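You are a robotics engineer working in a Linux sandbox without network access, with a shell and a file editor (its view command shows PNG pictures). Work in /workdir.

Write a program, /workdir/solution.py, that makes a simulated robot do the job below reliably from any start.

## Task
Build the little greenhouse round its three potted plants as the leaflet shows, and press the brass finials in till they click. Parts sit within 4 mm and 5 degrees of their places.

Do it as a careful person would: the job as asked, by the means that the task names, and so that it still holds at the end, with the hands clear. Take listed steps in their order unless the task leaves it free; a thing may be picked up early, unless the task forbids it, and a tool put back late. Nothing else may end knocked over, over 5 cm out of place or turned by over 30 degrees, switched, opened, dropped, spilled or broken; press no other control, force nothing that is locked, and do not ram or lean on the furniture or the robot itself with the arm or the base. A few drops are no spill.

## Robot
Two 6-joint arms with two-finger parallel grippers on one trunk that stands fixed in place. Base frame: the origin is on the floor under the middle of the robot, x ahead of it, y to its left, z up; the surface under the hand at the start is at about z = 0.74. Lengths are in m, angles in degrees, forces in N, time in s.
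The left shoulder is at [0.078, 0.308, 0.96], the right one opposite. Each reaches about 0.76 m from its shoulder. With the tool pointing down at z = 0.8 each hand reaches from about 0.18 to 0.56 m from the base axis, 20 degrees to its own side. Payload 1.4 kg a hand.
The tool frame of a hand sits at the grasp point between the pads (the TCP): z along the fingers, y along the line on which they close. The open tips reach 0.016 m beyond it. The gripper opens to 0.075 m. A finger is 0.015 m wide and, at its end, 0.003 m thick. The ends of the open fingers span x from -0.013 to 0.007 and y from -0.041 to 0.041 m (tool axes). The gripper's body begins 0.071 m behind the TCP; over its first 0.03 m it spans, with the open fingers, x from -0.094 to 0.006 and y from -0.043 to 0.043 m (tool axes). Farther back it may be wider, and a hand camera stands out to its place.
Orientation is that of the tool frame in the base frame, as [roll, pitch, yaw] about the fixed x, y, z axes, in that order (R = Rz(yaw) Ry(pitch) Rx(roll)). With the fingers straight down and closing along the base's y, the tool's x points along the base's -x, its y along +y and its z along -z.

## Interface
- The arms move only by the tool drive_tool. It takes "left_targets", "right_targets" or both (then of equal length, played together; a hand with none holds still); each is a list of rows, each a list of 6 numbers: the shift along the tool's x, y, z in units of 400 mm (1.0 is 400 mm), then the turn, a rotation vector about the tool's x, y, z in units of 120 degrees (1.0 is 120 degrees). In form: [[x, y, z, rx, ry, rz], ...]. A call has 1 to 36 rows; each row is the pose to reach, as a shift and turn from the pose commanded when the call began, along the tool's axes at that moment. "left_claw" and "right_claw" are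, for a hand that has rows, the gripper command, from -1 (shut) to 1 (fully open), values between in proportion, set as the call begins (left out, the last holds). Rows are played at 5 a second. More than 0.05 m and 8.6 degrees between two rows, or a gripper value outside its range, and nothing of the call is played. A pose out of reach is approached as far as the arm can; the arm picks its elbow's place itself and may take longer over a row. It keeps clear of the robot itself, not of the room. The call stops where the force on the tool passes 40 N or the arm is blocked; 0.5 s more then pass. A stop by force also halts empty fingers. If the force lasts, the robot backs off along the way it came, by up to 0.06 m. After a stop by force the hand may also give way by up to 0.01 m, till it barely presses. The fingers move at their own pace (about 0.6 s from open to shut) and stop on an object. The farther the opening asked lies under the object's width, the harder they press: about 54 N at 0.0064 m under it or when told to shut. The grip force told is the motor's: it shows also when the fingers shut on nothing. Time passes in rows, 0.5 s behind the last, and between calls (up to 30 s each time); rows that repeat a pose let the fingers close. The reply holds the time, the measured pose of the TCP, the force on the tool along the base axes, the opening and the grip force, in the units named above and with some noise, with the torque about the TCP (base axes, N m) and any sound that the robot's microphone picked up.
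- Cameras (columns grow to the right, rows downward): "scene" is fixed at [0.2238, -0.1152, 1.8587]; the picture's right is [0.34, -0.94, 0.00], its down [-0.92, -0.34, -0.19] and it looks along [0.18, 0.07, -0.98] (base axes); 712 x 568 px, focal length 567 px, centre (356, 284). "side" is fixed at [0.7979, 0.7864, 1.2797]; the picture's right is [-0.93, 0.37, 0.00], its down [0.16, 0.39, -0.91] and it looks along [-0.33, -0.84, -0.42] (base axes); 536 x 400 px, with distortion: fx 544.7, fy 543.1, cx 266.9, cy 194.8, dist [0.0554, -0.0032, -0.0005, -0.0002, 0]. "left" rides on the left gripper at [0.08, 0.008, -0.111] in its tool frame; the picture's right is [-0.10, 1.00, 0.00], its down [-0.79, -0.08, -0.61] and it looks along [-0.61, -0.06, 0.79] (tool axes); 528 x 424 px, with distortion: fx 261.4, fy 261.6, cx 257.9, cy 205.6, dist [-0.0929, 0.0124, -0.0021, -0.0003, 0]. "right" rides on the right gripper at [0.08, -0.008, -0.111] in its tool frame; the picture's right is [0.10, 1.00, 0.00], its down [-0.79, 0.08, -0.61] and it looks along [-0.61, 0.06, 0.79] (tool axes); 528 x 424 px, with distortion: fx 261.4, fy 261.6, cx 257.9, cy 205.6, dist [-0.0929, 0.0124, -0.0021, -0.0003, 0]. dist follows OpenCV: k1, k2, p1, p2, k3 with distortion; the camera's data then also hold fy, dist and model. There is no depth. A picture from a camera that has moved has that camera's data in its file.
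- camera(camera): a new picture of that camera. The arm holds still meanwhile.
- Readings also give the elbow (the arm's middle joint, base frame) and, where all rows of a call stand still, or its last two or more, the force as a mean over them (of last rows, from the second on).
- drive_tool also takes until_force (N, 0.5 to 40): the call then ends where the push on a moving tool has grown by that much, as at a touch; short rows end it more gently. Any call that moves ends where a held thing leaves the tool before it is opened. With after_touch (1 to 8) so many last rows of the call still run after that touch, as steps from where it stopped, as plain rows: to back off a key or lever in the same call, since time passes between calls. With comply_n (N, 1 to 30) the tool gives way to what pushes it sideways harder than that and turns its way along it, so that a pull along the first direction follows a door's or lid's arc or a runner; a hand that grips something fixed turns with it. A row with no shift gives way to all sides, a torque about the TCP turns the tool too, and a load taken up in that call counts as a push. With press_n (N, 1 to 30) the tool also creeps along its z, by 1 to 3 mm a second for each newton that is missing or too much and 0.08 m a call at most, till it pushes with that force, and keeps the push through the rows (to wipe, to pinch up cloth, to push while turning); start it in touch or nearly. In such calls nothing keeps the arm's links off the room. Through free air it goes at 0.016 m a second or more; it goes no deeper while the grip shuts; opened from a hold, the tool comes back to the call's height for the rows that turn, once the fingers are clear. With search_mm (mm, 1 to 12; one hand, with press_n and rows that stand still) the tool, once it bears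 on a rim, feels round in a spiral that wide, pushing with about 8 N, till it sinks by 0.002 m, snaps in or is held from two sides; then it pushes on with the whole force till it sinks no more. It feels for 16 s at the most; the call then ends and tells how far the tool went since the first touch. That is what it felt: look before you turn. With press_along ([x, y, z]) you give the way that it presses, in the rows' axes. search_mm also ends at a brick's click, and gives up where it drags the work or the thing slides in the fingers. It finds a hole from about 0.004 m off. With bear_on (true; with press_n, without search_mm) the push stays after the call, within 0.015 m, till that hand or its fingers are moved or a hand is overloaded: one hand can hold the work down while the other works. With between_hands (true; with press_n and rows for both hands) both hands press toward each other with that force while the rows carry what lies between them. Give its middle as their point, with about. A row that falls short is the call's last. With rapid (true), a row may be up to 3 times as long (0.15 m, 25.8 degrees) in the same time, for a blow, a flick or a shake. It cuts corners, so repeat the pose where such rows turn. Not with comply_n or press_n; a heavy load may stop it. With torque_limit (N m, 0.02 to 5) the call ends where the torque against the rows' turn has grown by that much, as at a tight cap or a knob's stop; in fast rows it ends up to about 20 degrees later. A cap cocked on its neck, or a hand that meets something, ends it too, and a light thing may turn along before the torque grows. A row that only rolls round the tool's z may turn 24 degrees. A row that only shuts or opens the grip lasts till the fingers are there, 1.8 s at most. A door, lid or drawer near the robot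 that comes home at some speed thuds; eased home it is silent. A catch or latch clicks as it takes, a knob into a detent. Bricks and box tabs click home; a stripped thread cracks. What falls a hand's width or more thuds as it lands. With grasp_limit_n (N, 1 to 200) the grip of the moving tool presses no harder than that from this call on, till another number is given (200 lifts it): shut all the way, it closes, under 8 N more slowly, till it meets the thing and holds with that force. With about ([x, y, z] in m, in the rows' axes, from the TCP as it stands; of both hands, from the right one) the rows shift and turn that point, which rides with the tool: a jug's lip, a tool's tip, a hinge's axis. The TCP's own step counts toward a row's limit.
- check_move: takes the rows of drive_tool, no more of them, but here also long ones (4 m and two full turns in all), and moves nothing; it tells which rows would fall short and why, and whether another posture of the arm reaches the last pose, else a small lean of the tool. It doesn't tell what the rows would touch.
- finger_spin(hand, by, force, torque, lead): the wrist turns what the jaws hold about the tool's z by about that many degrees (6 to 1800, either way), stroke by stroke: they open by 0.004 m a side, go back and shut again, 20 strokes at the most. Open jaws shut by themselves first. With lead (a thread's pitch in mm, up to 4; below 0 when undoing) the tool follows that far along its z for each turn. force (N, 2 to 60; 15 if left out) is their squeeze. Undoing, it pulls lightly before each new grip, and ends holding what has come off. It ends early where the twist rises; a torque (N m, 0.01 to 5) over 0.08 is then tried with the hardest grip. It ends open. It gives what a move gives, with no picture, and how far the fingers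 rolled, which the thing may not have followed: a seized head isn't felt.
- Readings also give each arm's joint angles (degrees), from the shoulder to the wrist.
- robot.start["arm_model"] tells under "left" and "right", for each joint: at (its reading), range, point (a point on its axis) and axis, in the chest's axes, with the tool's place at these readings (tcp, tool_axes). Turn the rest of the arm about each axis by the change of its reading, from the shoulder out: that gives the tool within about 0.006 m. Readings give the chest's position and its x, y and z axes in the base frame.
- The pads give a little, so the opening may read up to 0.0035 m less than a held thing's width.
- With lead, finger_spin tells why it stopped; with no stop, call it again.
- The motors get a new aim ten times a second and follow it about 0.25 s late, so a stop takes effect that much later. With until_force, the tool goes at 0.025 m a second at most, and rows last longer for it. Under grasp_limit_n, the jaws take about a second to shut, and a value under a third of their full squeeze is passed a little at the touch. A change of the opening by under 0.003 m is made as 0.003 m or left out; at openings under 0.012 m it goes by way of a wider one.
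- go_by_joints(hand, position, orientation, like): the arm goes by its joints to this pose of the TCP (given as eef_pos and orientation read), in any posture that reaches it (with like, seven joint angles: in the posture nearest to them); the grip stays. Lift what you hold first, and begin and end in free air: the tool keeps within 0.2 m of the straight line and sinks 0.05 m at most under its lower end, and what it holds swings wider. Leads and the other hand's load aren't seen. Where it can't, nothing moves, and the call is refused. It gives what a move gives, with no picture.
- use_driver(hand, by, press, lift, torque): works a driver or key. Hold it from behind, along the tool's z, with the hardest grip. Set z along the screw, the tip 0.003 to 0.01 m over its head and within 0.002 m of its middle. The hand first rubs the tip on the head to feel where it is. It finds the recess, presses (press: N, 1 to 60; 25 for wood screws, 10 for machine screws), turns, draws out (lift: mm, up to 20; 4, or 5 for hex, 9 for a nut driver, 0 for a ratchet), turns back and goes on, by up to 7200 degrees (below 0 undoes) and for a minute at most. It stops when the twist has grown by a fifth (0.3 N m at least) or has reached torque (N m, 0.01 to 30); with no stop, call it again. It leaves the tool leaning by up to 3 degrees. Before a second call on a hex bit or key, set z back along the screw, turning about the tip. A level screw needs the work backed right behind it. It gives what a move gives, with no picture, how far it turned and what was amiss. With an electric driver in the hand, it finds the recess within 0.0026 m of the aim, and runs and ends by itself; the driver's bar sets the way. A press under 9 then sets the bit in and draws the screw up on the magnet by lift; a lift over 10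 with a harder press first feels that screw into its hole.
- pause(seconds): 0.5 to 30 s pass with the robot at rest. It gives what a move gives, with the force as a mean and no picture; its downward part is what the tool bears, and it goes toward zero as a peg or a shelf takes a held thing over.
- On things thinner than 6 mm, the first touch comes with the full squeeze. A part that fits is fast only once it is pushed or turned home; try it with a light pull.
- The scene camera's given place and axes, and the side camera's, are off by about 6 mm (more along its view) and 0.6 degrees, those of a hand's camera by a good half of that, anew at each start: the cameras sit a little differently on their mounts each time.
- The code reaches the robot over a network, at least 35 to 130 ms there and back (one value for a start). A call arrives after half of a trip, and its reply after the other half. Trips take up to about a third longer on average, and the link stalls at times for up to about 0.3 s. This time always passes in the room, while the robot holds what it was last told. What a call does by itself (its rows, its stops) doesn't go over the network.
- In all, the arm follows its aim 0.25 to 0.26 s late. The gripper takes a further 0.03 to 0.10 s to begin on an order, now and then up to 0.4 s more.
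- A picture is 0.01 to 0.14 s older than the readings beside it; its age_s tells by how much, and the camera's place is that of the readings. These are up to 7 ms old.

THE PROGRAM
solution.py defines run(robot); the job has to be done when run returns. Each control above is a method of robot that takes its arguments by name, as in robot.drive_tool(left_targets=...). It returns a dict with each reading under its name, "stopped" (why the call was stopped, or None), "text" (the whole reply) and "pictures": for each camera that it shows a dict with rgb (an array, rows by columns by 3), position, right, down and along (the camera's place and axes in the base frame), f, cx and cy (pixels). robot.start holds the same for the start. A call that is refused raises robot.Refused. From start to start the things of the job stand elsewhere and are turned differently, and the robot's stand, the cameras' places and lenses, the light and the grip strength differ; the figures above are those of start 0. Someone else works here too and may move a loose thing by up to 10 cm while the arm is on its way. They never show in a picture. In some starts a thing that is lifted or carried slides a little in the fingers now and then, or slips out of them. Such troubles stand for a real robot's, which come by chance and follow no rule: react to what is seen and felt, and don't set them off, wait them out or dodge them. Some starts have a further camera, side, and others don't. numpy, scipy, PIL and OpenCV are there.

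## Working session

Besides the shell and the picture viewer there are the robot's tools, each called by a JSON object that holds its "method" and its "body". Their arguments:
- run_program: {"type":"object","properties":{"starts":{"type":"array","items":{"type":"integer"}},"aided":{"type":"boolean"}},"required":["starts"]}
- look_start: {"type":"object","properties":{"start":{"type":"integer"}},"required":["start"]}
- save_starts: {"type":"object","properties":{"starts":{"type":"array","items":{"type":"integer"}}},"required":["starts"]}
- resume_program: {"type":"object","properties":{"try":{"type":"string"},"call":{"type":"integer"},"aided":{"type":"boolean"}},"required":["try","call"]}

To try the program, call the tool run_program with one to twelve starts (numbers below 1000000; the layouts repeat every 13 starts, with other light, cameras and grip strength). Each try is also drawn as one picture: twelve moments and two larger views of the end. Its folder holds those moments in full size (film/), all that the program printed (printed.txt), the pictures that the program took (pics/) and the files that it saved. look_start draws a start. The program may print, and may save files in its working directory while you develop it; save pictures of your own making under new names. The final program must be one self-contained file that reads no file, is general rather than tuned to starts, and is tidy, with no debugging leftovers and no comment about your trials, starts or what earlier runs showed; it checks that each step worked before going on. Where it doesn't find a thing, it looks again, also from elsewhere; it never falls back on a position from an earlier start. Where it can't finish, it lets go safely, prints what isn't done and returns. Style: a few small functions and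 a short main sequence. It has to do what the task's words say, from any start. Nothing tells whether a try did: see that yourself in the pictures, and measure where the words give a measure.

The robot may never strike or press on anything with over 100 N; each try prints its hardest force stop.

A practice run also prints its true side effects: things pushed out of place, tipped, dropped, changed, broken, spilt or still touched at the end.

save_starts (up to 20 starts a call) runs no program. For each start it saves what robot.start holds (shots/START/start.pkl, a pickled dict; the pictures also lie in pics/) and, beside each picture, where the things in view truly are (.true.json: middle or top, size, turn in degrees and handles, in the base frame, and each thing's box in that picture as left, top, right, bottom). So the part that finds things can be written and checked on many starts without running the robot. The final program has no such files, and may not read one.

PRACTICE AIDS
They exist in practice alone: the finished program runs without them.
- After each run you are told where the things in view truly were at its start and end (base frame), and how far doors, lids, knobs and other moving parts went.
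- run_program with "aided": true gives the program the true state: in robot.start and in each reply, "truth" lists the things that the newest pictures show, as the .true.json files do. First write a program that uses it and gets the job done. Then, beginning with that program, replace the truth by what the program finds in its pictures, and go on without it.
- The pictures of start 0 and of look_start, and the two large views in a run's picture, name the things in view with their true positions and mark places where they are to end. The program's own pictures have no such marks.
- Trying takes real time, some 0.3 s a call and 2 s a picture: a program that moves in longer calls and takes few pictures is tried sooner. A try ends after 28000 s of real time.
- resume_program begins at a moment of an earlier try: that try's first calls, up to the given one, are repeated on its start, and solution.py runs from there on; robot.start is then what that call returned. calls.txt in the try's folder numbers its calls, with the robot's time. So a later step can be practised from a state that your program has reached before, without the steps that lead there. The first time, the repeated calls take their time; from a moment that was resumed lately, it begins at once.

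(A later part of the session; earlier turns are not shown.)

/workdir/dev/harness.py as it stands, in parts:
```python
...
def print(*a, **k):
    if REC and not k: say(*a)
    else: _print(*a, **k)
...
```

```bash
cd /workdir && cat src/g_find.py; cat dev/harness.py dev/build.py dev/sub.py dev/pl.sh
```

```text
# ---------------------------------------------------------------- finding the kit and its loose parts

def camera_pose(picture):
    return pose(picture["position"], np.array([picture["right"], picture["down"], picture["along"]]).T)


def level_grid(low, high, height, grain):
    x, y = np.meshgrid(*(np.arange(a, b + grain / 2, grain) for a, b in zip(low, high)), indexing="ij")
    return np.stack([x, y, np.full(x.shape, height)], -1)


def from_above(bodies, reach, grain):
    """The height and material of some bodies, seen from straight above on a square grid."""
    half = np.ceil(reach / grain) * grain
    grid = level_grid((-half, -half), (half, half), 0.0, grain)
    depth, material, _ = cast(bodies, 20 * Z, unit(grid.reshape(-1, 3) - 20 * Z))
    return 20 - depth.reshape(grid.shape[:2]), material.reshape(grid.shape[:2])


def scene_view(shop):
    return View(shop.robot.camera(camera="scene")["pictures"]["scene"], shop.overhead)


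def find_kit(shop, picture):
    """Place the mat, and the scene camera with it. False if the picture does not bear it out."""
    shop.overhead = Body("scene camera")
    shop.overhead.put(None, camera_pose(picture), doubt((6, 6, 10), 0.6))
    view, grid = View(picture, shop.overhead), level_grid((-0.1, -0.9), (1.2, 0.9), MAT_TOP, 0.004)
    tone = sample(view.tones, view.project(grid))
    green = np.clip((-0.12 - tone[..., 1]) / 0.1, 0, 1).astype(np.float32)
    found = []
    for yaw in range(-12, 13, 3):
        shop.mat.put(None, pose(R=turn(Z, yaw)))
        material = from_above([shop.mat, shop.base], 0.48, 0.004)[1]
        mat = (material == MATERIAL["mat"]).astype(np.float32)
        score = cv2.filter2D(green, -1, 2 * mat - cv2.dilate(mat, np.ones((35, 35))), borderType=cv2.BORDER_CONSTANT)
        found.append((score.max(), yaw, grid.reshape(-1, 3)[score.argmax()]))
    _, yaw, middle = max(found, key=lambda f: f[0])
    shop.mat.put(None, pose(middle, turn(Z, yaw)), doubt((15, 15, 0.3), (0.02, 0.02, 3)))
    shop.parts = [Part(name, shop.mat, pose(place), doubt(0.8, 0.8)) for name, place in RACKED]
    for reaches in ((6.0, 4.0), (3.0, 2.0)):
        lines = outlines([view], [shop.mat, shop.base] + shop.parts, shop.everything())
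        fine_fit([shop.mat, shop.overhead], lines, reaches)
    return support([o for o in lines if o.body is shop.base]) > 0.4


def lying(shape, x, y, R):
    """The pose of a part that lies in this attitude with its middle over a point, and the doubt about it."""
    corners = (shape.corners - shape.middle) @ R.T + (x, y, 0)
    under = corners[corners[:, 2] < corners[:, 2].min() + 0.002]
    inside = [(mm(180, 400) - np.abs(p[..., :2] - mm(-35, 0))).min(-1) for p in (np.array([x, y]), under)]
    height, unsure = (0, 0.5) if inside[0] > 0.003 else (-TABLE_DEPTH, 0.5) if inside[1].max() < -0.003 else (-TABLE_DEPTH / 2, 4)
    axes = np.kron(np.eye(2), R.T)
    spread = doubt((3, 3, unsure), (2 * unsure, 2 * unsure, np.degrees(0.005 / norm(shape.high - shape.low))))
    return pose((x, y, height - corners[:, 2].min()), R) @ pose(-shape.middle), axes @ spread @ axes.T


def evidence(shop, view, grid, materials):
    """For some materials, how much more the picture looks like them than like the bare mat or table, from 0 to 1."""
    origin, points = view.eye.pose[:3, 3], apply(shop.mat.pose, grid)
    uv = view.project(points)
    coarse = points[::2, ::2]
    behind = cast(shop.everything(), origin, unit(coarse.reshape(-1, 3) - origin))[1].reshape(coarse.shape[:2])
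    behind = np.kron(behind, np.ones((2, 2), int))[:len(grid), :grid.shape[1]]
    behind[~view.inside(uv) | (apply(inv(view.eye.pose), points)[..., 2] < 0)] = MATERIAL["clutter"]
    tone = sample(view.tones, uv)
    mat, table = behind == MATERIAL["mat"], np.isin(behind, (MATERIAL["table"], MATERIAL["unknown"]))
    usual = [np.median(tone[ground], 0) if ground.sum() > 200 else TONES[MATERIAL[name]]
             for ground, name in ((mat, "mat"), (behind == MATERIAL["table"], "table"))]
    near = [cv2.dilate(ground.astype(np.uint8), np.ones((5, 5))) > 0 for ground in (mat, table)]
    bare = np.min([np.where(n, norm(tone - colour), 9) for n, colour in zip(near, usual)], 0)
    free = cv2.erode((mat | table).astype(np.uint8), np.ones((2, 2)))
    tone = tone - usual[0] + TONES[MATERIAL["mat"]]
    return {m: (free * bare / (bare + norm(tone - TONES[m]) + 0.03)).astype(np.float32) for m in materials}


def candidates(shop, view, name, R, count):
    """The places where a part in this attitude looks most likely from above, as (score, x, y, attitude)."""
    kind, grain = KINDS[name], 0.002
    reach = norm(kind.shape.high - kind.shape.middle) + 0.008
    height, material = from_above([Body(name, kind.shape, None, lying(kind.shape, 0, 0, R)[0])], reach, grain / 2)
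    there = np.isfinite(height).astype(np.uint8)
    ring = cv2.dilate(there, np.ones((13, 13))) - cv2.dilate(there, np.ones((5, 5)))
    sizes = {m: np.sqrt(np.sum(material == m)) for m in np.unique(material[there > 0])}
    stencils = {m: 4 * ((material == m) / size ** 2 - ring / ring.sum()) * size / sum(sizes.values()) for m, size in sizes.items()}
    grid = level_grid(mm(-300, -460), mm(260, 560), np.median(height[there > 0]) - 0.008 * (name in POTS), grain)
    likely = evidence(shop, view, grid, sizes)
    yaws = np.arange(0, 360 / len(kind.turns) if R[2, 2] > 0.99 else 360, np.degrees(0.004 / reach))
    scores = np.zeros((len(yaws),) + grid.shape[:2], np.float32)
    for (i, yaw), m in itertools.product(enumerate(yaws), sizes):
        spin = cv2.getRotationMatrix2D((len(there) // 2,) * 2, yaw, 1)
        stencil = cv2.warpAffine(cv2.GaussianBlur(stencils[m], (3, 3), 0), spin, there.shape)[::2, ::2]
        scores[i] += cv2.filter2D(likely[m], -1, stencil, borderType=cv2.BORDER_CONSTANT)
    best, yaw, found = scores.max(0), yaws[scores.argmax(0)], []
    best[shop.room.shape.distance(grid.reshape(-1, 3) * (1, 1, 0)).reshape(best.shape) < 0] = 0
    for _ in range(count):
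        i = np.unravel_index(best.argmax(), best.shape)
        found.append((best[i], *grid[i][:2], turn(Z, yaw[i]) @ R))
        best[norm(grid - grid[i]) < 0.015] = 0
    return found


def sightings(shop, view, name):
    """Parts of this name that may be lying about in a view, each with its merit."""
    found, kind = [], KINDS[name]
    for R in kind.rests:
        for score, x, y, attitude in candidates(shop, view, name, R, 5):
            part = Part(name, shop.mat, *lying(kind.shape, x, y, attitude))
            lines = outlines([view], [part], shop.everything() + [part], 2)
            if lines and all(norm(part.middle() - place) > 0.012 for place in shop.mirages):
                fine_fit([part], lines, (2.5, 2.0))
                part.put(shop.mat, part.local, part.doubt)
                others = [body for body in shop.standing() if body is not shop.room]
                if clearance(carried(pose(0.005 * Z) @ part.pose, kind.balls)[None], others)[0] > -0.005:
                    found.append((score * (0.4 + support(lines)), part))
    return found


def search(shop, view, names, least=0.15):
    """Add to the known parts those of these names that a view shows, the plainest first."""
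    names = list(names)
    while names:
        rivals = set(names) & set(POTS) if names[0] in POTS else names[:1]
        merit, part = max([s for name in sorted(rivals) for s in sightings(shop, view, name)], key=lambda s: s[0], default=(0, None))
        if merit > least:
            shop.parts.append(part)
        names.remove(part.name if merit > least else names[0])


def fit_mount(shop, arm):
    """Find how a hand's camera sits from where it sees the fingers."""
    shots = []
    for opening in (OPEN, 0.02):
        arm.grip(opening)
        shots.append((shop.view(arm), hand_bodies(arm.opening)))
    for _, (palm, *_) in shots:
        palm.put(None, arm.body.pose)
    arm.eye.put(arm.body, MOUNTS[arm.hand], doubt(2.5, 0.25))
    for reaches in ((7.0, 4.0), (3.0, 2.0)):
        fine_fit([arm.eye], [o for view, hand in shots for o in outlines([view], hand[1:], hand)], reaches)


def get_bearings(shop, arm):
    """Learn an arm's errors by looking at the kit from a few sides."""
    for i, middle in enumerate([mm(-20, 60 * SIDE[arm.hand], 20), mm(-90, 200, 20), mm(-40, 0, 20)]):
        shop.watch(arm, apply(shop.mat.pose, middle + mm((-90, -120, 0), (90, 120, 0), (-90, 120, 0), (90, -120, 0))), near=0.3 - 0.03 * i)
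        if i == 0:
            fit_mount(shop, arm)
        shop.look([arm])
    shop.park(arm)


def survey(shop):
    for arm in shop.arms:
        arm.sync()
        arm.follow(arm.paced(np.array([arm.q, shop.resting(arm)])))
    if not any(find_kit(shop, shop.robot.camera(camera="scene")["pictures"]["scene"]) for _ in range(3)):
        raise Trouble("the kit is not in sight")
    search(shop, scene_view(shop), LOOSE)
    for arm in shop.arms:
        get_bearings(shop, arm)


def spare(shop, name):
    return [p for p in shop.parts if p.name == name and p.home is None]


def hunt(shop, name):
    """Look for a missing part: from overhead with the arms out of the way, then with the hand cameras over the mat."""
    for arm in shop.arms:
        shop.park(arm)
    search(shop, scene_view(shop), [name])
    for y, x in itertools.product((300, 130, -40, -200, -340), (-170, 10)):
        arm = shop.arms[y < 0]
        if not spare(shop, name) and shop.watch(arm, apply(shop.mat.pose, mm(x, y, 0) + np.c_[90 * SQUARE, np.zeros(4)] / 1000), near=0.24, steep=0.95):
            shop.look([arm])
            search(shop, shop.view(arm), [name], 0.25)
    if not spare(shop, name):
        shop.mirages.clear()
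        raise Trouble(f"no {name} is in sight")
# ---- development harness
import pickle, time, os, traceback, json
np.set_printoptions(precision=1, suppress=True, linewidth=200)
CFG = json.load(open('/workdir/dev/cfg.json'))
class Rec:
    def __init__(s, robot): s.r, s.n, s.start, s.t, s.log, s.Refused = robot, 0, robot.start, 0, [], robot.Refused
    def __getattr__(s, name):
        def f(**k):
            r = getattr(s.r, name)(**k); s.n += 1; s.t = r.get('time', s.t)
            if name == 'camera': s.last = r
            else:
                s.log.append((s.n, name, k, {a: b for a, b in r.items() if a != 'pictures'}))
                if r['stopped'] or 'sound' in r['text'].lower() or 'click' in r['text'] or 'thud' in r['text']: say('  REPLY', r['stopped'], [l for l in r['text'].split('\n') if 'sound' in l.lower() or 'click' in l or 'thud' in l])
            return r
        return f
LOG = open('log.txt', 'w') if __name__ not in ('__main__', 'x') else None
def say(*a):
    import re
    s = re.sub(r'np\.(float64|int64)\(([^)]*)\)', r'\2', ' '.join([f'[{REC.n}]'] + [str(x) for x in a])).replace('array', '')
    if LOG: print(s, file=LOG, flush=True)
    if not s.split('] ', 1)[1].startswith(('  ', 'take', 'set_in', 'DONE', '===')): _print(s[:150], flush=True)
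_print = print
def print(*a, **k):
    if REC and not k: say(*a)
    else: _print(*a, **k)
def snapshot(shop):
    par = lambda p: 'mat' if p.parent is shop.mat else 'base' if p.parent is shop.base else [a.body for a in shop.arms].index(p.parent)
    return pickle.dumps(dict(n=REC.n if REC else 0, mat=shop.mat.local, base=(shop.base.local, shop.base.doubt), strains=[a.strain for a in shop.arms], over=shop.overhead.local, mirages=shop.mirages, random=shop.random,
        parts=[(p.name, par(p), {k: v for k, v in vars(p).items() if k not in ('parent', 'shape', 'kind')}) for p in shop.parts],
        arms=[(a.errors.mean, a.errors.cov, a.eye.local, a.lag, a.reading, a.aim, a.opening) for a in shop.arms]))
def restore(shop, blob):
    d = pickle.loads(blob); shop.mat.put(None, d['mat']); shop.overhead = Body('scene', None, None, d['over']); shop.mirages = d['mirages']; shop.random = d['random']; shop.parts = []
    for a, (m, c, e, lag, a.reading, a.aim, a.opening) in zip(shop.arms, d['arms']):
        a.errors.mean[:] = m; a.errors.cov = c; a.eye.put(a.body, e); a.lag = lag; a.held = None; a.update()
    for n, par, v in d['parts']:
        if v['home'] is not None: par = 'base'
        p = Part(n, getattr(shop, par) if par in ('mat', 'base') else shop.arms[par].body, np.eye(4), None); vars(p).update(v); shop.parts.append(p)
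        if par not in ('mat', 'base'): shop.arms[par].held = p
    if 'base' in d:
        shop.base.put(shop.mat, *d['base'])
        for a, a.strain in zip(shop.arms, d['strains']): a.update()
    return d['n']
def overlay(view, bodies, scene, s=2):
    im = cv2.resize(np.clip(view.raw[..., ::-1], 0, 255).astype(np.uint8), None, fx=s, fy=s, interpolation=cv2.INTER_CUBIC)
    for o in outlines([view], bodies, scene, 4):
        for u in o.pixels(): cv2.circle(im, tuple(((u + .5) * s * 16 - 8).astype(int)), 8, (255, 0, 255), -1, cv2.LINE_AA, 4)
    return im
U = np.array([1000] * 3 + [57.3] * 3)
def based(T0, T1): return np.r_[T1[:3, 3] - T0[:3, 3], rotvec(T1 @ inv(T0))] * U
REC = None
def instrument():
    look0, view0 = Shop.look, Shop.view
    def view(self, arm):
        v = view0(self, arm); v.pic = REC.last['pictures'][arm.hand]; v.raw = v.pic['rgb']; self.views.append(v); return v
    def look(self, arms, wanted=None):
        self.views = []; blob = snapshot(self); A = [a.body.pose for a in arms]; P = wanted.local if wanted else None; B = self.base.local
        ok = look0(self, arms, wanted); sc = self.everything()
        say('  look', *[f'{a.hand[0]}{"LOST" * v.lost} {based(T, a.body.pose)}' for a, T, v in zip(arms, A, self.views)], f'{wanted.name} {wanted.shown:.2f} {twist_of(inv(P) @ wanted.local) * U} sd {np.sqrt(np.diag(wanted.doubt)) * U}' if wanted else '', *(['BASE', twist_of(self.base.local)[[0, 1, 5]] * U[[0, 1, 5]]] if norm(based(B, self.base.local)) > 0.5 else []))
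        if CFG.get('pics', 1):
            pickle.dump((blob, [a.hand for a in arms], self.parts.index(wanted) if wanted else None, [{**v.pic, 'rgb': cv2.imencode('.png', v.raw)[1]} for v in self.views]), open(f'look{REC.n:04d}.pkl', 'wb'))
            cv2.imwrite(f'look{REC.n:04d}.jpg', np.hstack([overlay(v, [self.mat, self.base] + self.parts, sc)[:600] for v in self.views]))
        return ok
    Shop.look, Shop.view = look, view
    def wrap(name, note):
        f0 = globals()[name]
        def f(*a, **k):
            if note: say(name, note(*a))
            return f0(*a, **k)
        globals()[name] = f
    tilt = lambda T: np.degrees(np.arccos(np.clip(-T[2, 2], -1, 1))).round()
    wrap('take', lambda shop, part, arm, grip, way: (part.name, arm.hand, 'at', part.local[:3, 3] * 1000, 'tilt', tilt(part.pose @ grip.poses[0]), 'skew', grip.skews[0], grip.poses[0, :3, 3] * 1000))
    wrap('set_in_place', lambda shop, arm, plan, goal, drop: (arm.hand, 'opening', round(arm.opening * 1000, 1), 'tilt', tilt(goal @ inv(arm.held.local)), 'drop', drop))
    wrap('hand_over', lambda shop, arm, plan, grip: arm.hand); wrap('set_down', lambda shop, arm, spot: (arm.hand, spot[:3, 3] * 1000))
    sink0, settle0 = sink, Arm.settle
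    def sink1(arm, T, feet, *a, **k):
        n = REC.n; ok = sink0(arm, T, feet, *a, **k); say('  sink', ok, REC.n - n, (arm.misses(T, feet)[[0, -1][:len(feet)]] * 1000).round(1).tolist(), 'F', arm.force); return ok
    def settle1(arm, T, feet, *a):
        n = REC.n; ok = settle0(arm, T, feet, *a); say('  settle', ok, REC.n - n, (arm.misses(T, feet).mean(0) * 1000), based(arm.body.pose, T)[3:], 'n %.1f' % worst(arm.amiss(T, feet, a[0])[0]), 'bend %.0f' % (np.degrees(arm.q[2]) + 76)); return ok
    dip0, push0 = Arm.dip, Arm.push
    def dip(arm, d):
        T = arm.body.pose; ok = dip0(arm, d); say('  dip %.1f' % (d * 1000), based(T, arm.body.pose)[:3], 'F', arm.force); return ok
    def push(arm, f, *a):
        T = arm.body.pose; ok = push0(arm, f, *a); say('  push', f, based(T, arm.body.pose), 'F', arm.force, 'op %.1f' % (arm.opening * 1000)); return ok
    Arm.dip, Arm.push = dip, push; globals().update(settle0=settle0, dip0=dip0)
    globals()['sink'] = sink1; Arm.settle = settle1
def run(robot):
    global REC
    REC = Rec(robot); instrument(); shop = Shop(REC); shop.views = []; t0 = time.time()
    try:
        if robot.start['time'] > 0:
            import glob
            ds = [(f, pickle.load(open(f, 'rb'))) for f in sorted(glob.glob('/workdir/runs/*/step*.pkl'), reverse=True)]
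            f, d = min(ds, key=lambda x: round(sum(norm(r[4] - a.reading) for r, a in zip(x[1]['arms'], shop.arms)), 2))
            print('resume', f); REC.n = restore(shop, pickle.dumps(d))
        else:
            survey(shop)
            for a in shop.arms: say(a.hand, 'offsets', np.degrees(a.errors.offset(a.reading)), 'stand', a.errors.mean[:6] * U, 'lag', np.degrees(a.lag).ravel())
        first = sum(p.home is not None for p in shop.parts)
        if CFG.get('extra'): globals().update(locals()); exec(open(CFG['extra']).read(), globals()); return
        for i, (name, place, depth) in list(enumerate(STEPS))[first:CFG.get('until', 99)]:
            open(f'step{i:02d}_{REC.n}.pkl', 'wb').write(snapshot(shop)); say(f'=== {i} {name} t={REC.t:.0f} real={time.time() - t0:.0f}')
            if not fit(shop, name, place, depth / 1000): say('FAILED'); break
            p = [p for p in shop.parts if p.home is not None and norm(p.home[:3, 3] - place[:3, 3]) < 1e-4][0]; say('DONE', name, based(p.home, p.local))
        else: open(f'step{i + 1:02d}_{REC.n}.pkl', 'wb').write(snapshot(shop))
    except Exception: traceback.print_exc(file=__import__('sys').stdout)
    finally: say('END', sum(p.home is not None for p in shop.parts), f't={REC.t:.0f} real={time.time() - t0:.0f}'); pickle.dump(REC.log, open('log.pkl', 'wb'))
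"""build solution.py: python dev/build.py [extra files appended]"""
import glob,sys
s=''.join(open(f).read() for f in sorted(glob.glob('/workdir/src/[a-z]_*.py')))
for f in sys.argv[1:]: s+='\n\n'+open(f).read()
open('/workdir/solution.py','w').write(s)
def sub(p,*pairs):
    s=open(p).read()
    for a,b in zip(pairs[::2],pairs[1::2]):
        assert a in s,(p,a)
        s=s.replace(a,b)
    open(p,'w').write(s)
def between(p,a,b,new):
    s=open(p).read(); i=s.index(a); j=s.index(b,i) if b else len(s)
    open(p,'w').write(s[:i]+new+s[j:])
#!/bin/bash
# compact log: pl.sh RUN FROM TO
awk -v a=$2 -v b=$3 '{ if (match($0,/^\[[0-9]+\]/)) n=substr($0,2,RLENGTH-2)+0; if (n>=a && n<=b) print }' /workdir/runs/$1*/log.txt | sed -E 's/np\.(float64|int64)\(([^)]*)\)/\2/g; s/array//g; s/ +/ /g; s/\[ /[/g; s/ \]/]/g; s/-0\. /0 /g; s/0\. /0 /g; s/-?0\.\]/0]/g; s/ sd \[.*\]( BASE|$)/\1/; s/(look [lr]) \[([^ ]+ [^ ]+ [^ ]+) [^]]*\]/\1 [\2]/; s/\] ([lr]) \[([^ ]+ [^ ]+ [^ ]+) [^]]*\]/] \1 [\2]/' | cut -c1-200
```

```bash
cd /workdir && cat src/h_work.py
```

```text
# ---------------------------------------------------------------- taking, passing and setting parts

TIPS, HOVER, LOOSELY = mm((0, 0, 10)), 0.007, 4


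def raised(T, height):
    return pose(height * Z) @ T


def held_grip(arm):
    return Grips(inv(arm.held.local)[None], np.array([arm.held.width]), np.zeros(1))


def attach(arm, part, grip):
    """Hang a part on the hand that has shut on it. The pads centre it and turn it square."""
    slip = twist_of(inv(arm.body.pose) @ part.pose @ grip.poses[0]) * (1, 0, 1, 0, 1, 0)
    part.put(arm.body, nudge(slip) @ inv(grip.poses[0]), doubt(1.2, 1.5))
    arm.held, part.width, part.home = part, grip.widths[0], None


def detach(shop, arm):
    part, arm.held = arm.held, None
    part.put(shop.mat, inv(shop.mat.pose) @ part.pose, doubt(1.5, 2))
    return part


def forget(shop, part):
    shop.parts.remove(part)
    for arm in shop.arms:
        arm.held = None if arm.held is part else arm.held


def check_hold(shop, arm):
    if arm.opening < max(arm.held.width - 0.005, 0.0009):
        name = arm.held.name
        forget(shop, arm.held)
        raise Trouble(f"the {name} has slipped out")


def reach_round(shop, arm, part, grip, way, eyes):
    """Bring the open fingers round a part, looking again at each stage."""
    for distance in (STANDOFF, 0.012, 0.0):
        for _ in range(2):
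            T = pose(distance * way) @ part.pose @ grip.taken()[0]
            if arm.room(arm.ik(T)) < 0 or not arm.line(T):
                raise Trouble(f"cannot get at the {part.name}")
            if distance == 0:
                return arm.settle(T, TIPS, (0.0012, 0.0018, 0.035))
            shop.look(eyes, part)
            if norm(arm.misses(pose(distance * way) @ part.pose @ grip.taken()[0], TIPS))[0] < 0.004:
                break


def take(shop, part, arm, grip, way):
    """Pick a part up. False if it turns out to lie so differently that the grip has to be chosen anew."""
    opening, before = grip.opening()[0], part.pose
    starts = arm.ik(pose(np.array([[0.03], [0.015], [0]]) * unit(way + Z) + STANDOFF * way) @ part.pose @ grip.taken()[0])
    gaps = np.where(arm.room(starts) > 2, shop.gaps(arm, starts, opening, shop.standing()), -1)
    shop.go(arm, starts[np.minimum(gaps, 0.015).argmax()], opening)
    if not (shop.look([arm], part) or shop.look([arm], part)):
        shop.mirages.append(part.middle())
        forget(shop, part)
        raise Trouble(f"the {part.name} is not where it was seen")
    if norm(apply(part.pose, part.kind.feet) - apply(before, part.kind.feet)).max() > 0.008:
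        return False
    reach_round(shop, arm, part, grip, way, [arm])
    arm.grip(0.0, 8 if grip.skews[0] else 200)
    attach(arm, part, grip)
    arm.line(highest(shop, arm, arm.body.pose, (0.05, 0.04, 0.032)), 0.008)
    if grip.skews[0]:
        arm.grip(0.0)
    check_hold(shop, arm)
    return True


def let_go(shop, arm):
    """Open the fingers and draw them off by the way with the most room."""
    arm.relax()
    opening = min(arm.held.width + 0.011, OPEN)
    arm.grip(opening)
    part, T = detach(shop, arm), arm.body.pose
    ways = np.array([unit(k * Z - (1 - k) * T[:3, 2] + 1e-6) for k in (0.5, 0.75, 0.25, 1, 0)])
    q = arm.ik(pose(ways[:, None] * STANDOFF * np.array([0.2, 0.45, 0.7, 1])[:, None]) @ T)
    gaps = shop.gaps(arm, q, opening, shop.obstacles(arm))
    way = ways[(gaps.min(1) + 0.1 * gaps.mean(1) + 0.002 * np.minimum(arm.room(q).min(1) - 2, 0)).argmax()]
    arm.line(pose(STANDOFF * way) @ T, 0.007)
    return part


def fitting_pose(shop, part, goal, depth, height):
    """The pose of a part at some height over its goal on the base, moved as the parts that take it are moved from their places."""
    mates = [p for p in shop.parts if p.home is not None and p.name not in POTS]
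    feet, shifts = apply(raised(goal, height), part.kind.feet), []
    for foot, entry in zip(feet, apply(raised(goal, depth), part.kind.feet)):
        gaps = [m.shape.distance(apply(inv(m.home), entry))[0] for m in mates]
        mate = mates[np.argmin(gaps)] if min(gaps, default=1) < 0.012 else None
        shifts.append(apply(mate.local @ inv(mate.home), foot)[0] - foot if mate else 0 * foot)
    middle, shifts = feet.mean(0), np.array(shifts)
    levers = np.cross(np.eye(3), (feet - middle)[:, None]).transpose(0, 2, 1).reshape(-1, 3)
    tilt = np.linalg.solve(levers.T @ levers + 1e-4 * np.eye(3), levers.T @ shifts.ravel())
    return shop.base.pose @ pose(middle + shifts.mean(0), rot(tilt)) @ pose(-middle) @ raised(goal, height)


def press(arm):
    """Push straight down, harder each time, till it clicks."""
    sounds = len(arm.shop.heard)
    for force in (6, 11, 16, 21, 26, 31):
        if not arm.push(-force * Z) or "click" in " ".join(arm.shop.heard[sounds:]):
            break
    return "click" in " ".join(arm.shop.heard[sounds:])


def height_left(arm, T, feet):
    return -arm.misses(T, feet)[:, 2].min()


def sink(arm, T, feet, within, caught=0, most=3):
    """Lower the held part to a tool pose in short moves; where it catches, bear on it a little more and work it round."""
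    while (left := height_left(arm, T, feet)) > within and caught <= most:
        step = min(left, 0.003 if caught else 0.008)
        path = arm.straight(raised(T, left - step - 0.001 - 0.002 * caught), 0.004)
        if caught:
            J = np.linalg.inv(jacobian(arm.hand, path[-1])[:3, :3])
            ring = (turn(Z, np.arange(0, 720, 45)) @ X) * np.r_[np.linspace(0.4, 1, 8), np.linspace(1, 0, 8)][:, None] * 0.0007 * caught
            path = np.vstack([path, path[-1] + np.c_[ring @ J.T, np.zeros((len(ring), 3))]])
        arm.follow(path, free=False)
        caught = caught + 1 if left - height_left(arm, T, feet) < step / 3 else 0
    return left <= within


def see_held(shop, eyes, part):
    if not (shop.look(eyes, part) or shop.look(eyes, part)):
        raise Trouble(f"the {part.name} does not show in the hand")


def enter(shop, arm, eyes, tool, depth):
    """Line the held part up over its opening and dip it in; where it meets the rim, lift it and try anew."""
    part, bite = arm.held, min(depth, 0.005)
    within = (part.kind.leeway, 0.003, 0.022)
    for attempt in range(7):
        guess = pose(min(attempt // 2, 1) * shop.random.normal(size=3) * (0.0006, 0.0006, 0))
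        for _ in range(4):
            feet, T = part.feet(), arm.over(guess @ tool(depth), HOVER)
            if worst(arm.amiss(T, feet, within)[0]) < 1.3:
                break
            near = norm(arm.misses(T, feet)).max() < 0.005
            if arm.settle(T, feet, within) and near:
                break
            see_held(shop, eyes, part)
        feet, T = part.feet(), tool(depth - bite)
        for more in (0, 0.002, 0.004):
            arm.dip(more + height_left(arm, T, feet))
            if height_left(arm, T, feet) < bite / 2:
                return True
        if sink(arm, T, feet, bite / 2, 1, 2):
            return True
        arm.line(arm.over(tool(depth), HOVER + 0.002), 0.004, free=False)
        part.unsettle(1.5, 2)
        shop.jolt(1.5)
        see_held(shop, eyes, part)
    return False


def lower(shop, arm, eyes, tool, height):
    """Bring a part that has entered its opening down to a height, and see that it has truly got there."""
    part = arm.held
    for _ in range(3):
        sink(arm, tool(height), part.feet(), 0.0012)
        arm.relax()
        part.unsettle(1.5, 2)
        shop.jolt(1.5)
        shop.look(eyes, part)
        miss = arm.misses(tool(height), part.feet())
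        if norm(miss[:, :2]).max() > 0.004 or miss[:, 2].min() > -0.0025:
            break
    return norm(miss[:, :2]).max() <= 0.004 and miss[:, 2].min() > -0.0025


def guide_in(shop, arm, eyes, tool, depth, drop):
    """Take the held part from over its opening to where it is let go. A pane is held loosely once it runs in its slots."""
    slots = arm.held.kind.slots
    if not enter(shop, arm, eyes, tool, depth) or (slots and not enter(shop, arm, eyes, tool, slots)):
        return False
    if slots:
        arm.grip(0.0, LOOSELY)
    return all(lower(shop, arm, eyes, tool, height) for height in ([slots * 0.6] if slots else []) + [drop])


def highest(shop, arm, T, heights):
    """The tool pose raised by the first of these heights that the arm reaches with room to spare."""
    poses = raised(T, np.array(heights)[:, None])
    q = arm.ik(poses)
    easy = (arm.room(q) > 2) & (shop.gaps(arm, q, arm.opening, shop.standing()) > 0.01)
    return poses[easy.argmax() if easy.any() else -1]


def set_in_place(shop, arm, plan, goal, drop):
    """Line the held part up over its place under both cameras, lower it in and let go. True if it then sits right."""
    part, other, depth = arm.held, shop.other(arm), plan.depth
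    tool = lambda height: fitting_pose(shop, part, goal, depth, height) @ inv(part.local)
    shop.go(arm, arm.ik(highest(shop, arm, tool(depth), (0.03, 0.022, 0.015))))
    check_hold(shop, arm)
    points = np.vstack([apply(raised(goal, depth + h), part.kind.feet) for h in (0, 0.012)] + [apply(raised(goal, depth), part.shape.middle)])
    ghosts = arm.bodies + [b for h in (0, depth / 2) for b in arm.ghost(tool(h))] + arm.ghost(tool(0) @ pose(-STANDOFF * Z))
    eyes, feet = [arm] + [other] * shop.watch(other, apply(shop.base.pose, points), ghosts, along=arm.body.pose[:3, 1]), part.feet()
    part.unsettle(2.5, 3.5)
    see_held(shop, eyes, part)
    if norm(part.feet() - feet).max() > 0.006:
        return False
    if not guide_in(shop, arm, eyes, tool, depth, drop):
        arm.line(tool(depth + 0.015), 0.006, free=False)
        arm.grip(0.0)
        shop.jolt(3)
        raise Trouble(f"the {part.name} does not go in")
    if part.name == "finial":
        press(arm)
    let_go(shop, arm)
    part.put(shop.base, inv(shop.base.pose) @ fitting_pose(shop, part, goal, depth, 0), doubt(1.5, 1.5))
    shop.jolt(1.5)
    if not shop.look(eyes, part):
        forget(shop, part)
        raise Trouble(f"the {part.name} is not at its place")
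    corners = part.shape.corners
    if norm(apply(part.local, corners) - apply(goal, corners)).max() < 0.004:
        part.home = goal
    return part.home is not None


def set_down(shop, arm, spot):
    """Lay the held part on a free spot of the mat."""
    part = arm.held
    shop.go(arm, arm.ik(raised(spot, 0.025) @ inv(part.local)))
    shop.look([arm], part)
    check_hold(shop, arm)
    T, middle = spot @ inv(part.local), apply(part.local, part.shape.middle)
    arm.line(raised(T, 0.004))
    sink(arm, T, middle, 0.001, most=0)
    let_go(shop, arm)
    part.put(shop.mat, *lying(part.shape, *apply(part.local, part.shape.middle)[0, :2], (inv(shop.mat.pose) @ spot)[:3, :3]))


def hand_over(shop, arm, plan, grip):
    """Pass the held part to the other hand."""
    part, other = arm.held, shop.other(arm)
    meetings = plan.meetings(arm, 3000)
    takes = meetings @ part.local @ grip.poses[0]
    poses = [(arm, meetings), (arm, meetings @ pose(-0.05 * Z)), (other, takes), (other, takes @ pose(-0.05 * Z))]
    costs = -np.minimum(np.min([a.room(a.ik(T)) for a, T in poses], 0), 25) + 6 * norm(arm.ik(meetings) - arm.q)
    if part.name in POTS:
        costs += 1000 * ((meetings @ part.local)[:, 2, 2] < 0.97)
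    for i in np.argsort(costs)[:60]:
        q = [a.ik(T[i]) for a, T in poses]
        if min(a.room(j) for (a, _), j in zip(poses, q)) > 4 and shop.gaps(arm, np.array(q[:2]), arm.opening, shop.standing()).min() > 0.025 \
                and shop.gaps(other, np.array(q[2:]), 0.03, shop.standing()).min() > 0.025 \
                and shop.gaps(other, np.array(q[2:]), 0.03, arm.ghost(meetings[i])).min() > 0.008:
            break
    else:
        raise Trouble("the hands find no place to meet")
    shop.go(arm, q[0])
    check_hold(shop, arm)
    shop.go(other, q[3], grip.opening()[0])
    part.unsettle(2.5, 3.5)
    see_held(shop, [other, arm], part)
    reach_round(shop, other, part, grip, -takes[i, :3, 2], [other, arm])
    other.grip(0.0)
    if other.opening < grip.widths[0] - 0.005:
        other.line(other.body.pose @ pose(-0.05 * Z), opening=grip.opening()[0])
        raise Trouble(f"the {other.hand} hand has missed the {part.name}")
    opening, arm.held = part.width + 0.016, None
    attach(other, part, grip)
    arm.grip(min(opening, OPEN))
    arm.line(arm.body.pose @ pose(-0.05 * Z))
    shop.park(arm)


def choose(shop, name, place, depth):
    """The spare part of a name that is easiest to bring to a place: its plan, and the arm, grip and way to take it with."""
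    if not spare(shop, name):
        hunt(shop, name)
    plans = [Plan(shop, part, place, depth) for part in spare(shop, name)]
    cost, plan, *first = min((plan.first_grip() for plan in plans), key=lambda f: f[0])
    if not np.isfinite(cost):
        raise Trouble(f"no grip on the {name} leads to its place")
    return plan, first


def fit(shop, name, place, depth):
    """Do one step of the leaflet, trying again after whatever goes wrong. True if the part sits."""
    for _ in range(8):
        arm = next((a for a in shop.arms if a.held), None)
        try:
            if arm is None:
                plan, first = choose(shop, name, place, depth)
                take(shop, plan.part, *first)
                continue
            _, what, how = plan.onward(arm, held_grip(arm))[0]
            if what == "pass":
                hand_over(shop, arm, plan, how)
            elif what == "park":
                set_down(shop, arm, how)
            elif what is None:
                raise Trouble(f"this grip on the {name} leads nowhere")
            elif set_in_place(shop, arm, plan, *how):
                return True
        except Trouble as trouble:
            print(f"Trying again: {trouble}.")
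    return False
```

```bash
cd /workdir && ls runs | tail -5 && python - <<'E'
import pickle,glob
L=pickle.load(open(glob.glob('runs/020*/log.pkl')[0],'rb'))
for n,name,k,r in L:
    if r.get('heard'): print(n,name,repr(r['heard']), r['text'][-200:])
print(L[0][3].keys())
E
bash dev/pl.sh 020 691 1000 | head -150
```

```text
016_start1
017_start1
018_start1
019_start1
020_start1
724 drive_tool 'snap' 99, 1.134]
left joints allow a turn about the tool's z of: [120.0, -110.0]
chest position: [-0.0001, -0.0001, 0.9599]
chest axes: [[1.0, 0.0, 0.0002], [0.0, 1.0, 0.0], [-0.0002, 0.0, 1.0]]
heard: snap
dict_keys(['stopped', 'text', 'time', 'left_eef_pos', 'left_orientation', 'left_force', 'left_torque', 'left_opening', 'left_grasp_force', 'left_joint angles', 'left_elbow', 'right_eef_pos', 'right_orientation', 'right_force', 'right_torque', 'right_opening', 'right_grasp_force', 'right_joint angles', 'right_elbow', "left joints allow a turn about the tool's z of", 'chest position', 'chest axes'])
[691] look r [-0.1 -0.5 0.1] l [0 0 0.1] ridge 0.94 [-0.4 -0.3 0.2 0.1 0.2 0.3]
[691] DONE ridge [1.3 0.2 0.4 -0.1 -0.2 -0.3]
[691] === 15 finial t=1047 real=474
[691] take ('finial', 'left', 'at', ([-18.8, 339.7, 6.1]), 'tilt', 0.0, 'skew', 0, ([-12., 0., 19.]))
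[693] look l [1.2 -0.9 0.9] finial 0.54 [0 0.1 0.1 -0.2 0 0]
[695] look l [-0.4 0.6 0] finial 0.67 [0 0.1 0 -0.3 0.1 0]
[697] look l [0 -0.4 0] finial 0.61 [0 0.1 0 -0.3 0 0]
[698] settle True 0 [0 0.7 -0.4] [0.2 0.2 0.3] n 0.6 bend 88
[700] set_in_place ('left', 'opening', 11.5, 'tilt', 90.0, 'drop', 0.0)
[705] look l [1.4 -0.2 -0.2] r [0.5 -0.2 0.7] finial 0.56 [0 0.3 -1.1 -0.1 -1.2 0]
[709] settle True 4 [0 0.4 -1.5] [0.4 -0.2 -0.7] n 0.7 bend 77
[711] look l [-0.4 -0.4 -0.2] r [0 0 -0.1] finial 0.60 [-0.1 0.1 -0.1 0.1 0.2 0]
[715] settle True 4 [0 0.2 -0.5] [-0.3 -0.7 -0.4] n 0.7 bend 77
[716] dip 12.6 [-0.1 0.4 -10.3] F [-1.7 1.5 2.]
[719] sink True 3 [[-0.4, -0.4, -1.0]] F [0.5 -1.2 3.3]
[722] look l [0 0 -0.3] r [0.1 0 -0.2] finial 0.55 [-0.1 0 -0.1 0 -0.1 0]
[723] push [0 0 -6.] [0 -0.2 -2.8 0.8 0.4 -0.3] F [0 -1.2 6.] op 11.3
[724] push [0 0 -11.] [0.3 -1.1 -4.1 1. 0.6 -0.7] F [-1.1 -0.8 13.4] op 11.3
[725] push [0 0 -16.] [0.1 -1.2 -2.2 0.6 0.3 -0.6] F [0.9 -1.2 19.2] op 11.3
[726] push [0 0 -21.] [-0.3 -1. -3.3 0.7 0.3 -0.7] F [-0.5 0.9 22.6] op 11.5
[727] REPLY stopped in row 5 (left hand): the arm was blocked; the commanded pose is now the measured one []
[728] push [0 0 -26.] [0.9 -6.9 2.4 -0.3 0 -2.2] F [-0.8 1.1 2.] op 12.2
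[733] look l [1.2 0.7 0.1] r [-0.3 0.3 0.1] finial 0.62 [-0.2 -2. 0.1 0.7 -0.1 0]
[733] DONE finial [1.2 -1.6 0.4 0.7 0.1 0]
[733] === 16 finial t=1119 real=544
[733] take ('finial', 'left', 'at', ([-182.2, 288.3, 6.3]), 'tilt', 7.0, 'skew', 0, ([-11.9, 0 , 17.4]))
[735] look l [1.1 -1. 0.7] finial 0.85 [0.1 0 0.1 0.1 0 0]
[737] look l [-0.6 -0.3 -0.1] finial 0.87 [-0.1 0 -0.1 0.1 0 0]
[739] look l [0 0.3 0.1] finial 0.80 [0 0 0 0 0 0]
[740] settle True 0 [0.4 -0.3 -0.4] [0.1 0 0.1] n 0.7 bend 119
[742] set_down ('left', ([285.5, -13.1, 754.9]))
[744] look l [1.5 0.6 0.3] finial 0.67 [-0.1 -0.1 0.1 -0.2 0.1 0]
[746] sink True 1 [[-1.2, 1.2, -0.7]] F [-0.6 -0.7 4.2]
[749] take ('finial', 'right', 'at', ([-173.7, -2.8, 5.9]), 'tilt', 0.0, 'skew', 0, ([-12., 0., 19.]))
[752] look r [1.4 -1.2 -0.2] finial 0.68 [0 0.8 0.2 -0.6 0 0]
[754] look r [0 -0.3 -0.6] finial 0.71 [0 0.2 -0.1 0.3 -0.1 0]
[756] look r [0.1 -0.2 -0.6] finial 0.76 [0 -0.1 0 -0.1 -0.1 0]
[758] look r [-0.2 -0.3 0] finial 0.80 [-0.1 0.1 0 0.1 -0.1 0]
[760] look r [0.2 -0.4 -0.4] finial 0.76 [-0.1 0 0 0.1 0 0]
[761] settle True 0 [0.3 1.6 1.4] [-0.1 0.5 -0.2] n 0.8 bend 91
[763] set_in_place ('right', 'opening', 11.5, 'tilt', 90.0, 'drop', 0.0)
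[767] look r [0.1 0.3 -2.5] l [0.7 0.4 -0.3] finial 0.61 [-0.9 -0.1 -0.8 -0.1 0.5 0]
[781] settle False 14 [-0.3 2.1 -8.6] [-1.8 3.7 1.2] n 5.7 bend 87
[783] look r [-0.3 -0.1 -2.7] l [0.2 0 -0.1] finial 0.58 [0 -0.1 -0.1 -0.2 -0.3 0]
[797] settle False 14 [-0.3 0.5 -8.3] [-1.5 4.3 0.2] n 3.6 bend 88
[799] look r [-0.2 0 -0.1] l [0.1 -0.1 -0.1] finial 0.62 [0.1 0 0 -0.1 -0.2 0]
[813] settle False 14 [-0.9 0.8 -11.6] [-1.6 4.4 0.7] n 3.9 bend 87
[815] look r [-0.4 0.3 -0.6] l [-0.1 -0.2 -0.1] finial 0.66 [0 0 0 -0.1 -0.1 0]
[829] settle False 14 [-1.4 -0.9 -12.4] [-1.8 4.6 0.1] n 4.1 bend 87
[831] look r [0 0 -1.2] l [0.2 -0.1 0] finial 0.62 [0 0 0 -0.1 -0.1 0]
[832] dip 23.2 [0.6 -0.3 -14.9] F [-1.5 -4.1 2.4]
[833] dip 10.5 [0.3 0.7 -0.1] F [-0.6 -2.9 2.3]
[834] dip 12.7 [0.1 0.3 0] F [-1.9 -3.8 2.3]
[836] sink False 2 [[-3.7, -8.5, -25.3]] F [-2.6 -4. 1.5]
[839] look r [0.5 -0.7 0.7] l [-0.1 -0.1 -0.1] finial 0.56 [-0.3 0 -0.4 -0.1 0.2 0]
[847] settle True 8 [0 0.3 0.3] [0.3 -0.3 0.2] n 0.7 bend 86
[849] look r [-0.2 0.7 -2.3] l [0 -0.2 0] finial 0.57 [0.1 0 0.1 -0.1 0 0]
[857] settle True 8 [-0.1 0.3 -0.7] [-0.3 -0.5 0.4] n 0.8 bend 86
[858] dip 12.8 [-0.2 -0.3 -12.1] F [-1.3 -0.3 0.2]
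[917] sink False 59 [[-2.8, 2.1, -8.3]] F [-2.5 -3.8 2.2]
[920] look r [-0.4 0.2 -1.7] l [0.1 -0.4 -0.4] finial 0.62 [-0.1 0 -0.1 0 0.3 0]
[949] sink True 29 [[-4.4, -3.8, -0.8]] F [-2.3 -3.4 3.2]
[952] look r [-0.1 -1.1 -0.8] l [-0.1 -0.2 0.1] finial 0.49 [-0.2 0 0.3 0 -0.1 0]
[953] push [0 0 -6.] [-0.9 -2.1 -3. -1.1 0.4 0] F [-0.4 0.2 9.] op 11.5
[954] push [0 0 -11.] [-0.4 0.1 -3.1 -0.7 0.3 0.7] F [-1.1 0.7 13.8] op 11.5
[955] push [0 0 -16.] [-0.6 1.2 -4.8 -1.5 0.4 1.5] F [-1.9 0.7 18.2] op 11.5
[956] push [0 0 -21.] [0.1 3.8 -3.3 -1. 0.4 1.7] F [-2.1 2.1 23.5] op 11.6
[957] REPLY stopped in row 5 (right hand): the arm was blocked; the commanded pose is now the measured one []
[958] push [0 0 -26.] [0.3 6.6 7. 0.5 -1.1 3.2] F [-1.2 0 1.1] op 12.3
[963] look rLOST [0.1 -0.1 0.6 0.1 0 0] l [0 -0.1 0] finial 0.52 [1.4 0 0 0 0 0.1]
[963] DONE finial [2.8 0.1 0.2 0 0 0.1]
[963] === 17 roof t=1617 real=1129
[963] take ('roof', 'right', 'at', ([-65.2, -225.5, 0.7]), 'tilt', 52.0, 'skew', 0, ([-5.6, -5.6, 20.1]))
[965] look r [0.9 -1.8 1.7] roof 0.74 [0.1 0.3 -0.4 0 1.3 0.1]
[967] look r [0.2 0.3 -0.3] roof 0.76 [0 0 -0.2 0.1 0 0.1]
[969] look r [-0.2 0 -0.2] roof 0.76 [0 0.1 -0.1 0 0.1 0]
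[971] look r [0.5 -0.1 0.2] roof 0.69 [0 0 0 0 -0.3 0]
[973] look r [-0.5 0.5 -0.2] roof 0.65 [0.1 0 0 0 -0.1 0]
[976] settle True 2 [-0.1 0.6 -0.2] [-0.6 -0.8 -0.9] n 0.7 bend 136
[978] set_in_place ('right', 'opening', 11.3, 'tilt', 36.0, 'drop', 0.0)
[982] look r [-0.7 -0.3 0.3] l [0.8 1.1 0.1] roof 0.54 [-0.4 -0.2 0.1 -0.4 -1. -1.2]
[987] settle True 5 [-0.2 -0.2 -0.8] [0.1 -0.6 -0.1] n 0.5 bend 34
[989] look r [-0.2 0.3 -0.4] l [-0.5 -0.6 -0.1] roof 0.62 [0.2 0 0 0.1 0 -0.1]
[990] dip 12.6 [-0.6 -0.6 -11.] F [-3.9 -1.8 -1.]
[992] sink True 2 [[1.6, -0.2, -0.8], [1.4, -0.2, -0.8]] F [5.8 3. 3.4]
[995] look r [0.4 0 1.3] l [0 0 0.3] roof 0.65 [-0.3 -0.2 0 0.2 -0.4 0]
[1000] look r [-0.5 -0.2 -0.5] l [0 0 0] roof 0.70 [-2.2 -0.3 -0.3 -0.1 -0.6 -0.2]
[1000] DONE roof [-1. -0.3 1.2 -0.3 0.1 -0.4]
[1000] === 18 roof t=1672 real=1182
[1000] take ('roof', 'right', 'at', ([-160.3, -225.2, 0.9]), 'tilt', 15.0, 'skew', 0, ([2.6, 0 , 23.7]))
```

```bash
cd /workdir && ls runs/020_start1 | grep -v '^look' | head -30; ls runs/020_start1/pics | tail -8; cat dev/rp.py; tail -30 runs/020_start1/printed.txt
```

```text
calls.txt
film
film.png
log.pkl
log.txt
pics
printed.txt
solution.py
step08_356.pkl
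step09_411.pkl
step10_468.pkl
step11_533.pkl
step12_567.pkl
step13_616.pkl
step14_647.pkl
step15_691.pkl
step16_733.pkl
step17_963.pkl
step18_1000.pkl
step19_1033.pkl
908_right.json
908_right.png
909_left.json
909_left.png
982_right.json
982_right.png
983_left.json
983_left.png
"""replay looks: rp.py RUNDIR N..."""
exec(open('/workdir/dev/off.py').read()); exec(open('/workdir/dev/harness.py').read())
def replay(run,n,prep=None):
    blob,hands,w,pics=pickle.load(open(f'{run}/look{n:04d}.pkl','rb'))
    shop=Shop(Fake(1));restore(shop,blob);views=[]
    def view(arm):
        p=dict(pics[hands.index(arm.hand)]);p['rgb']=cv2.imdecode(p['rgb'],1);v=View(p,arm.eye);v.raw=p['rgb'];views.append(v);return v
    shop.view=view;part=shop.parts[w] if w is not None else None
    if prep: prep(shop,part)
    P=part.local if part else None;t=time.time()
    shop.look([shop.arms[HANDS.index(h)] for h in hands],part);t=time.time()-t
    if part: print(n,part.name,f'{part.shown:.2f}',[(round(support(L),2),int(sum(o.worth.sum() for o in L))) for L in [outlines([v],[part],shop.everything(),2.4) for v in views]],twist_of(inv(P)@part.local)*U,f'{t:.1f}s')
    return shop,views,part
if __name__=='__main__':
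    run=glob.glob('/workdir/runs/'+sys.argv[1]+'*')[0];ims=[]
    for n in map(int,sys.argv[2:]):
        shop,views,part=replay(run,n)
        ims.append(np.hstack([overlay(v,[shop.mat,shop.base]+shop.parts,shop.everything())[:600] for v in views]))
    w=max(i.shape[1] for i in ims);cv2.imwrite('/tmp/a.jpg',np.vstack([np.pad(i,((0,0),(0,w-i.shape[1]),(0,0))) for i in ims[:2]]))
[0] resume /workdir/runs/018_start1/step08_356.pkl
[742] set_down ('left', ([285.5, -13.1, 754.9]))
[1033] END 19 t=1730 real=1240
```

```bash
cd /workdir && python dev/rp.py 020 963 1033; ls runs/020_start1/film
```

```text
963 finial 0.52 [(np.float64(0.37), 25), (np.float64(0.61), 30)] [ 1.4 -0.  -0.   0.   0.   0.1] 1.0s
1033 roof 0.76 [(np.float64(0.79), 605), (np.float64(0.7), 300)] [ 1.6  0.1  0.2  0.3 -0.9  0.2] 1.7s
00_554s.png
01_618s.png
02_691s.png
03_767s.png
04_853s.png
05_949s.png
06_1056s.png
07_1174s.png
08_1305s.png
09_1447s.png
10_1608s.png
11_1731s.png
```

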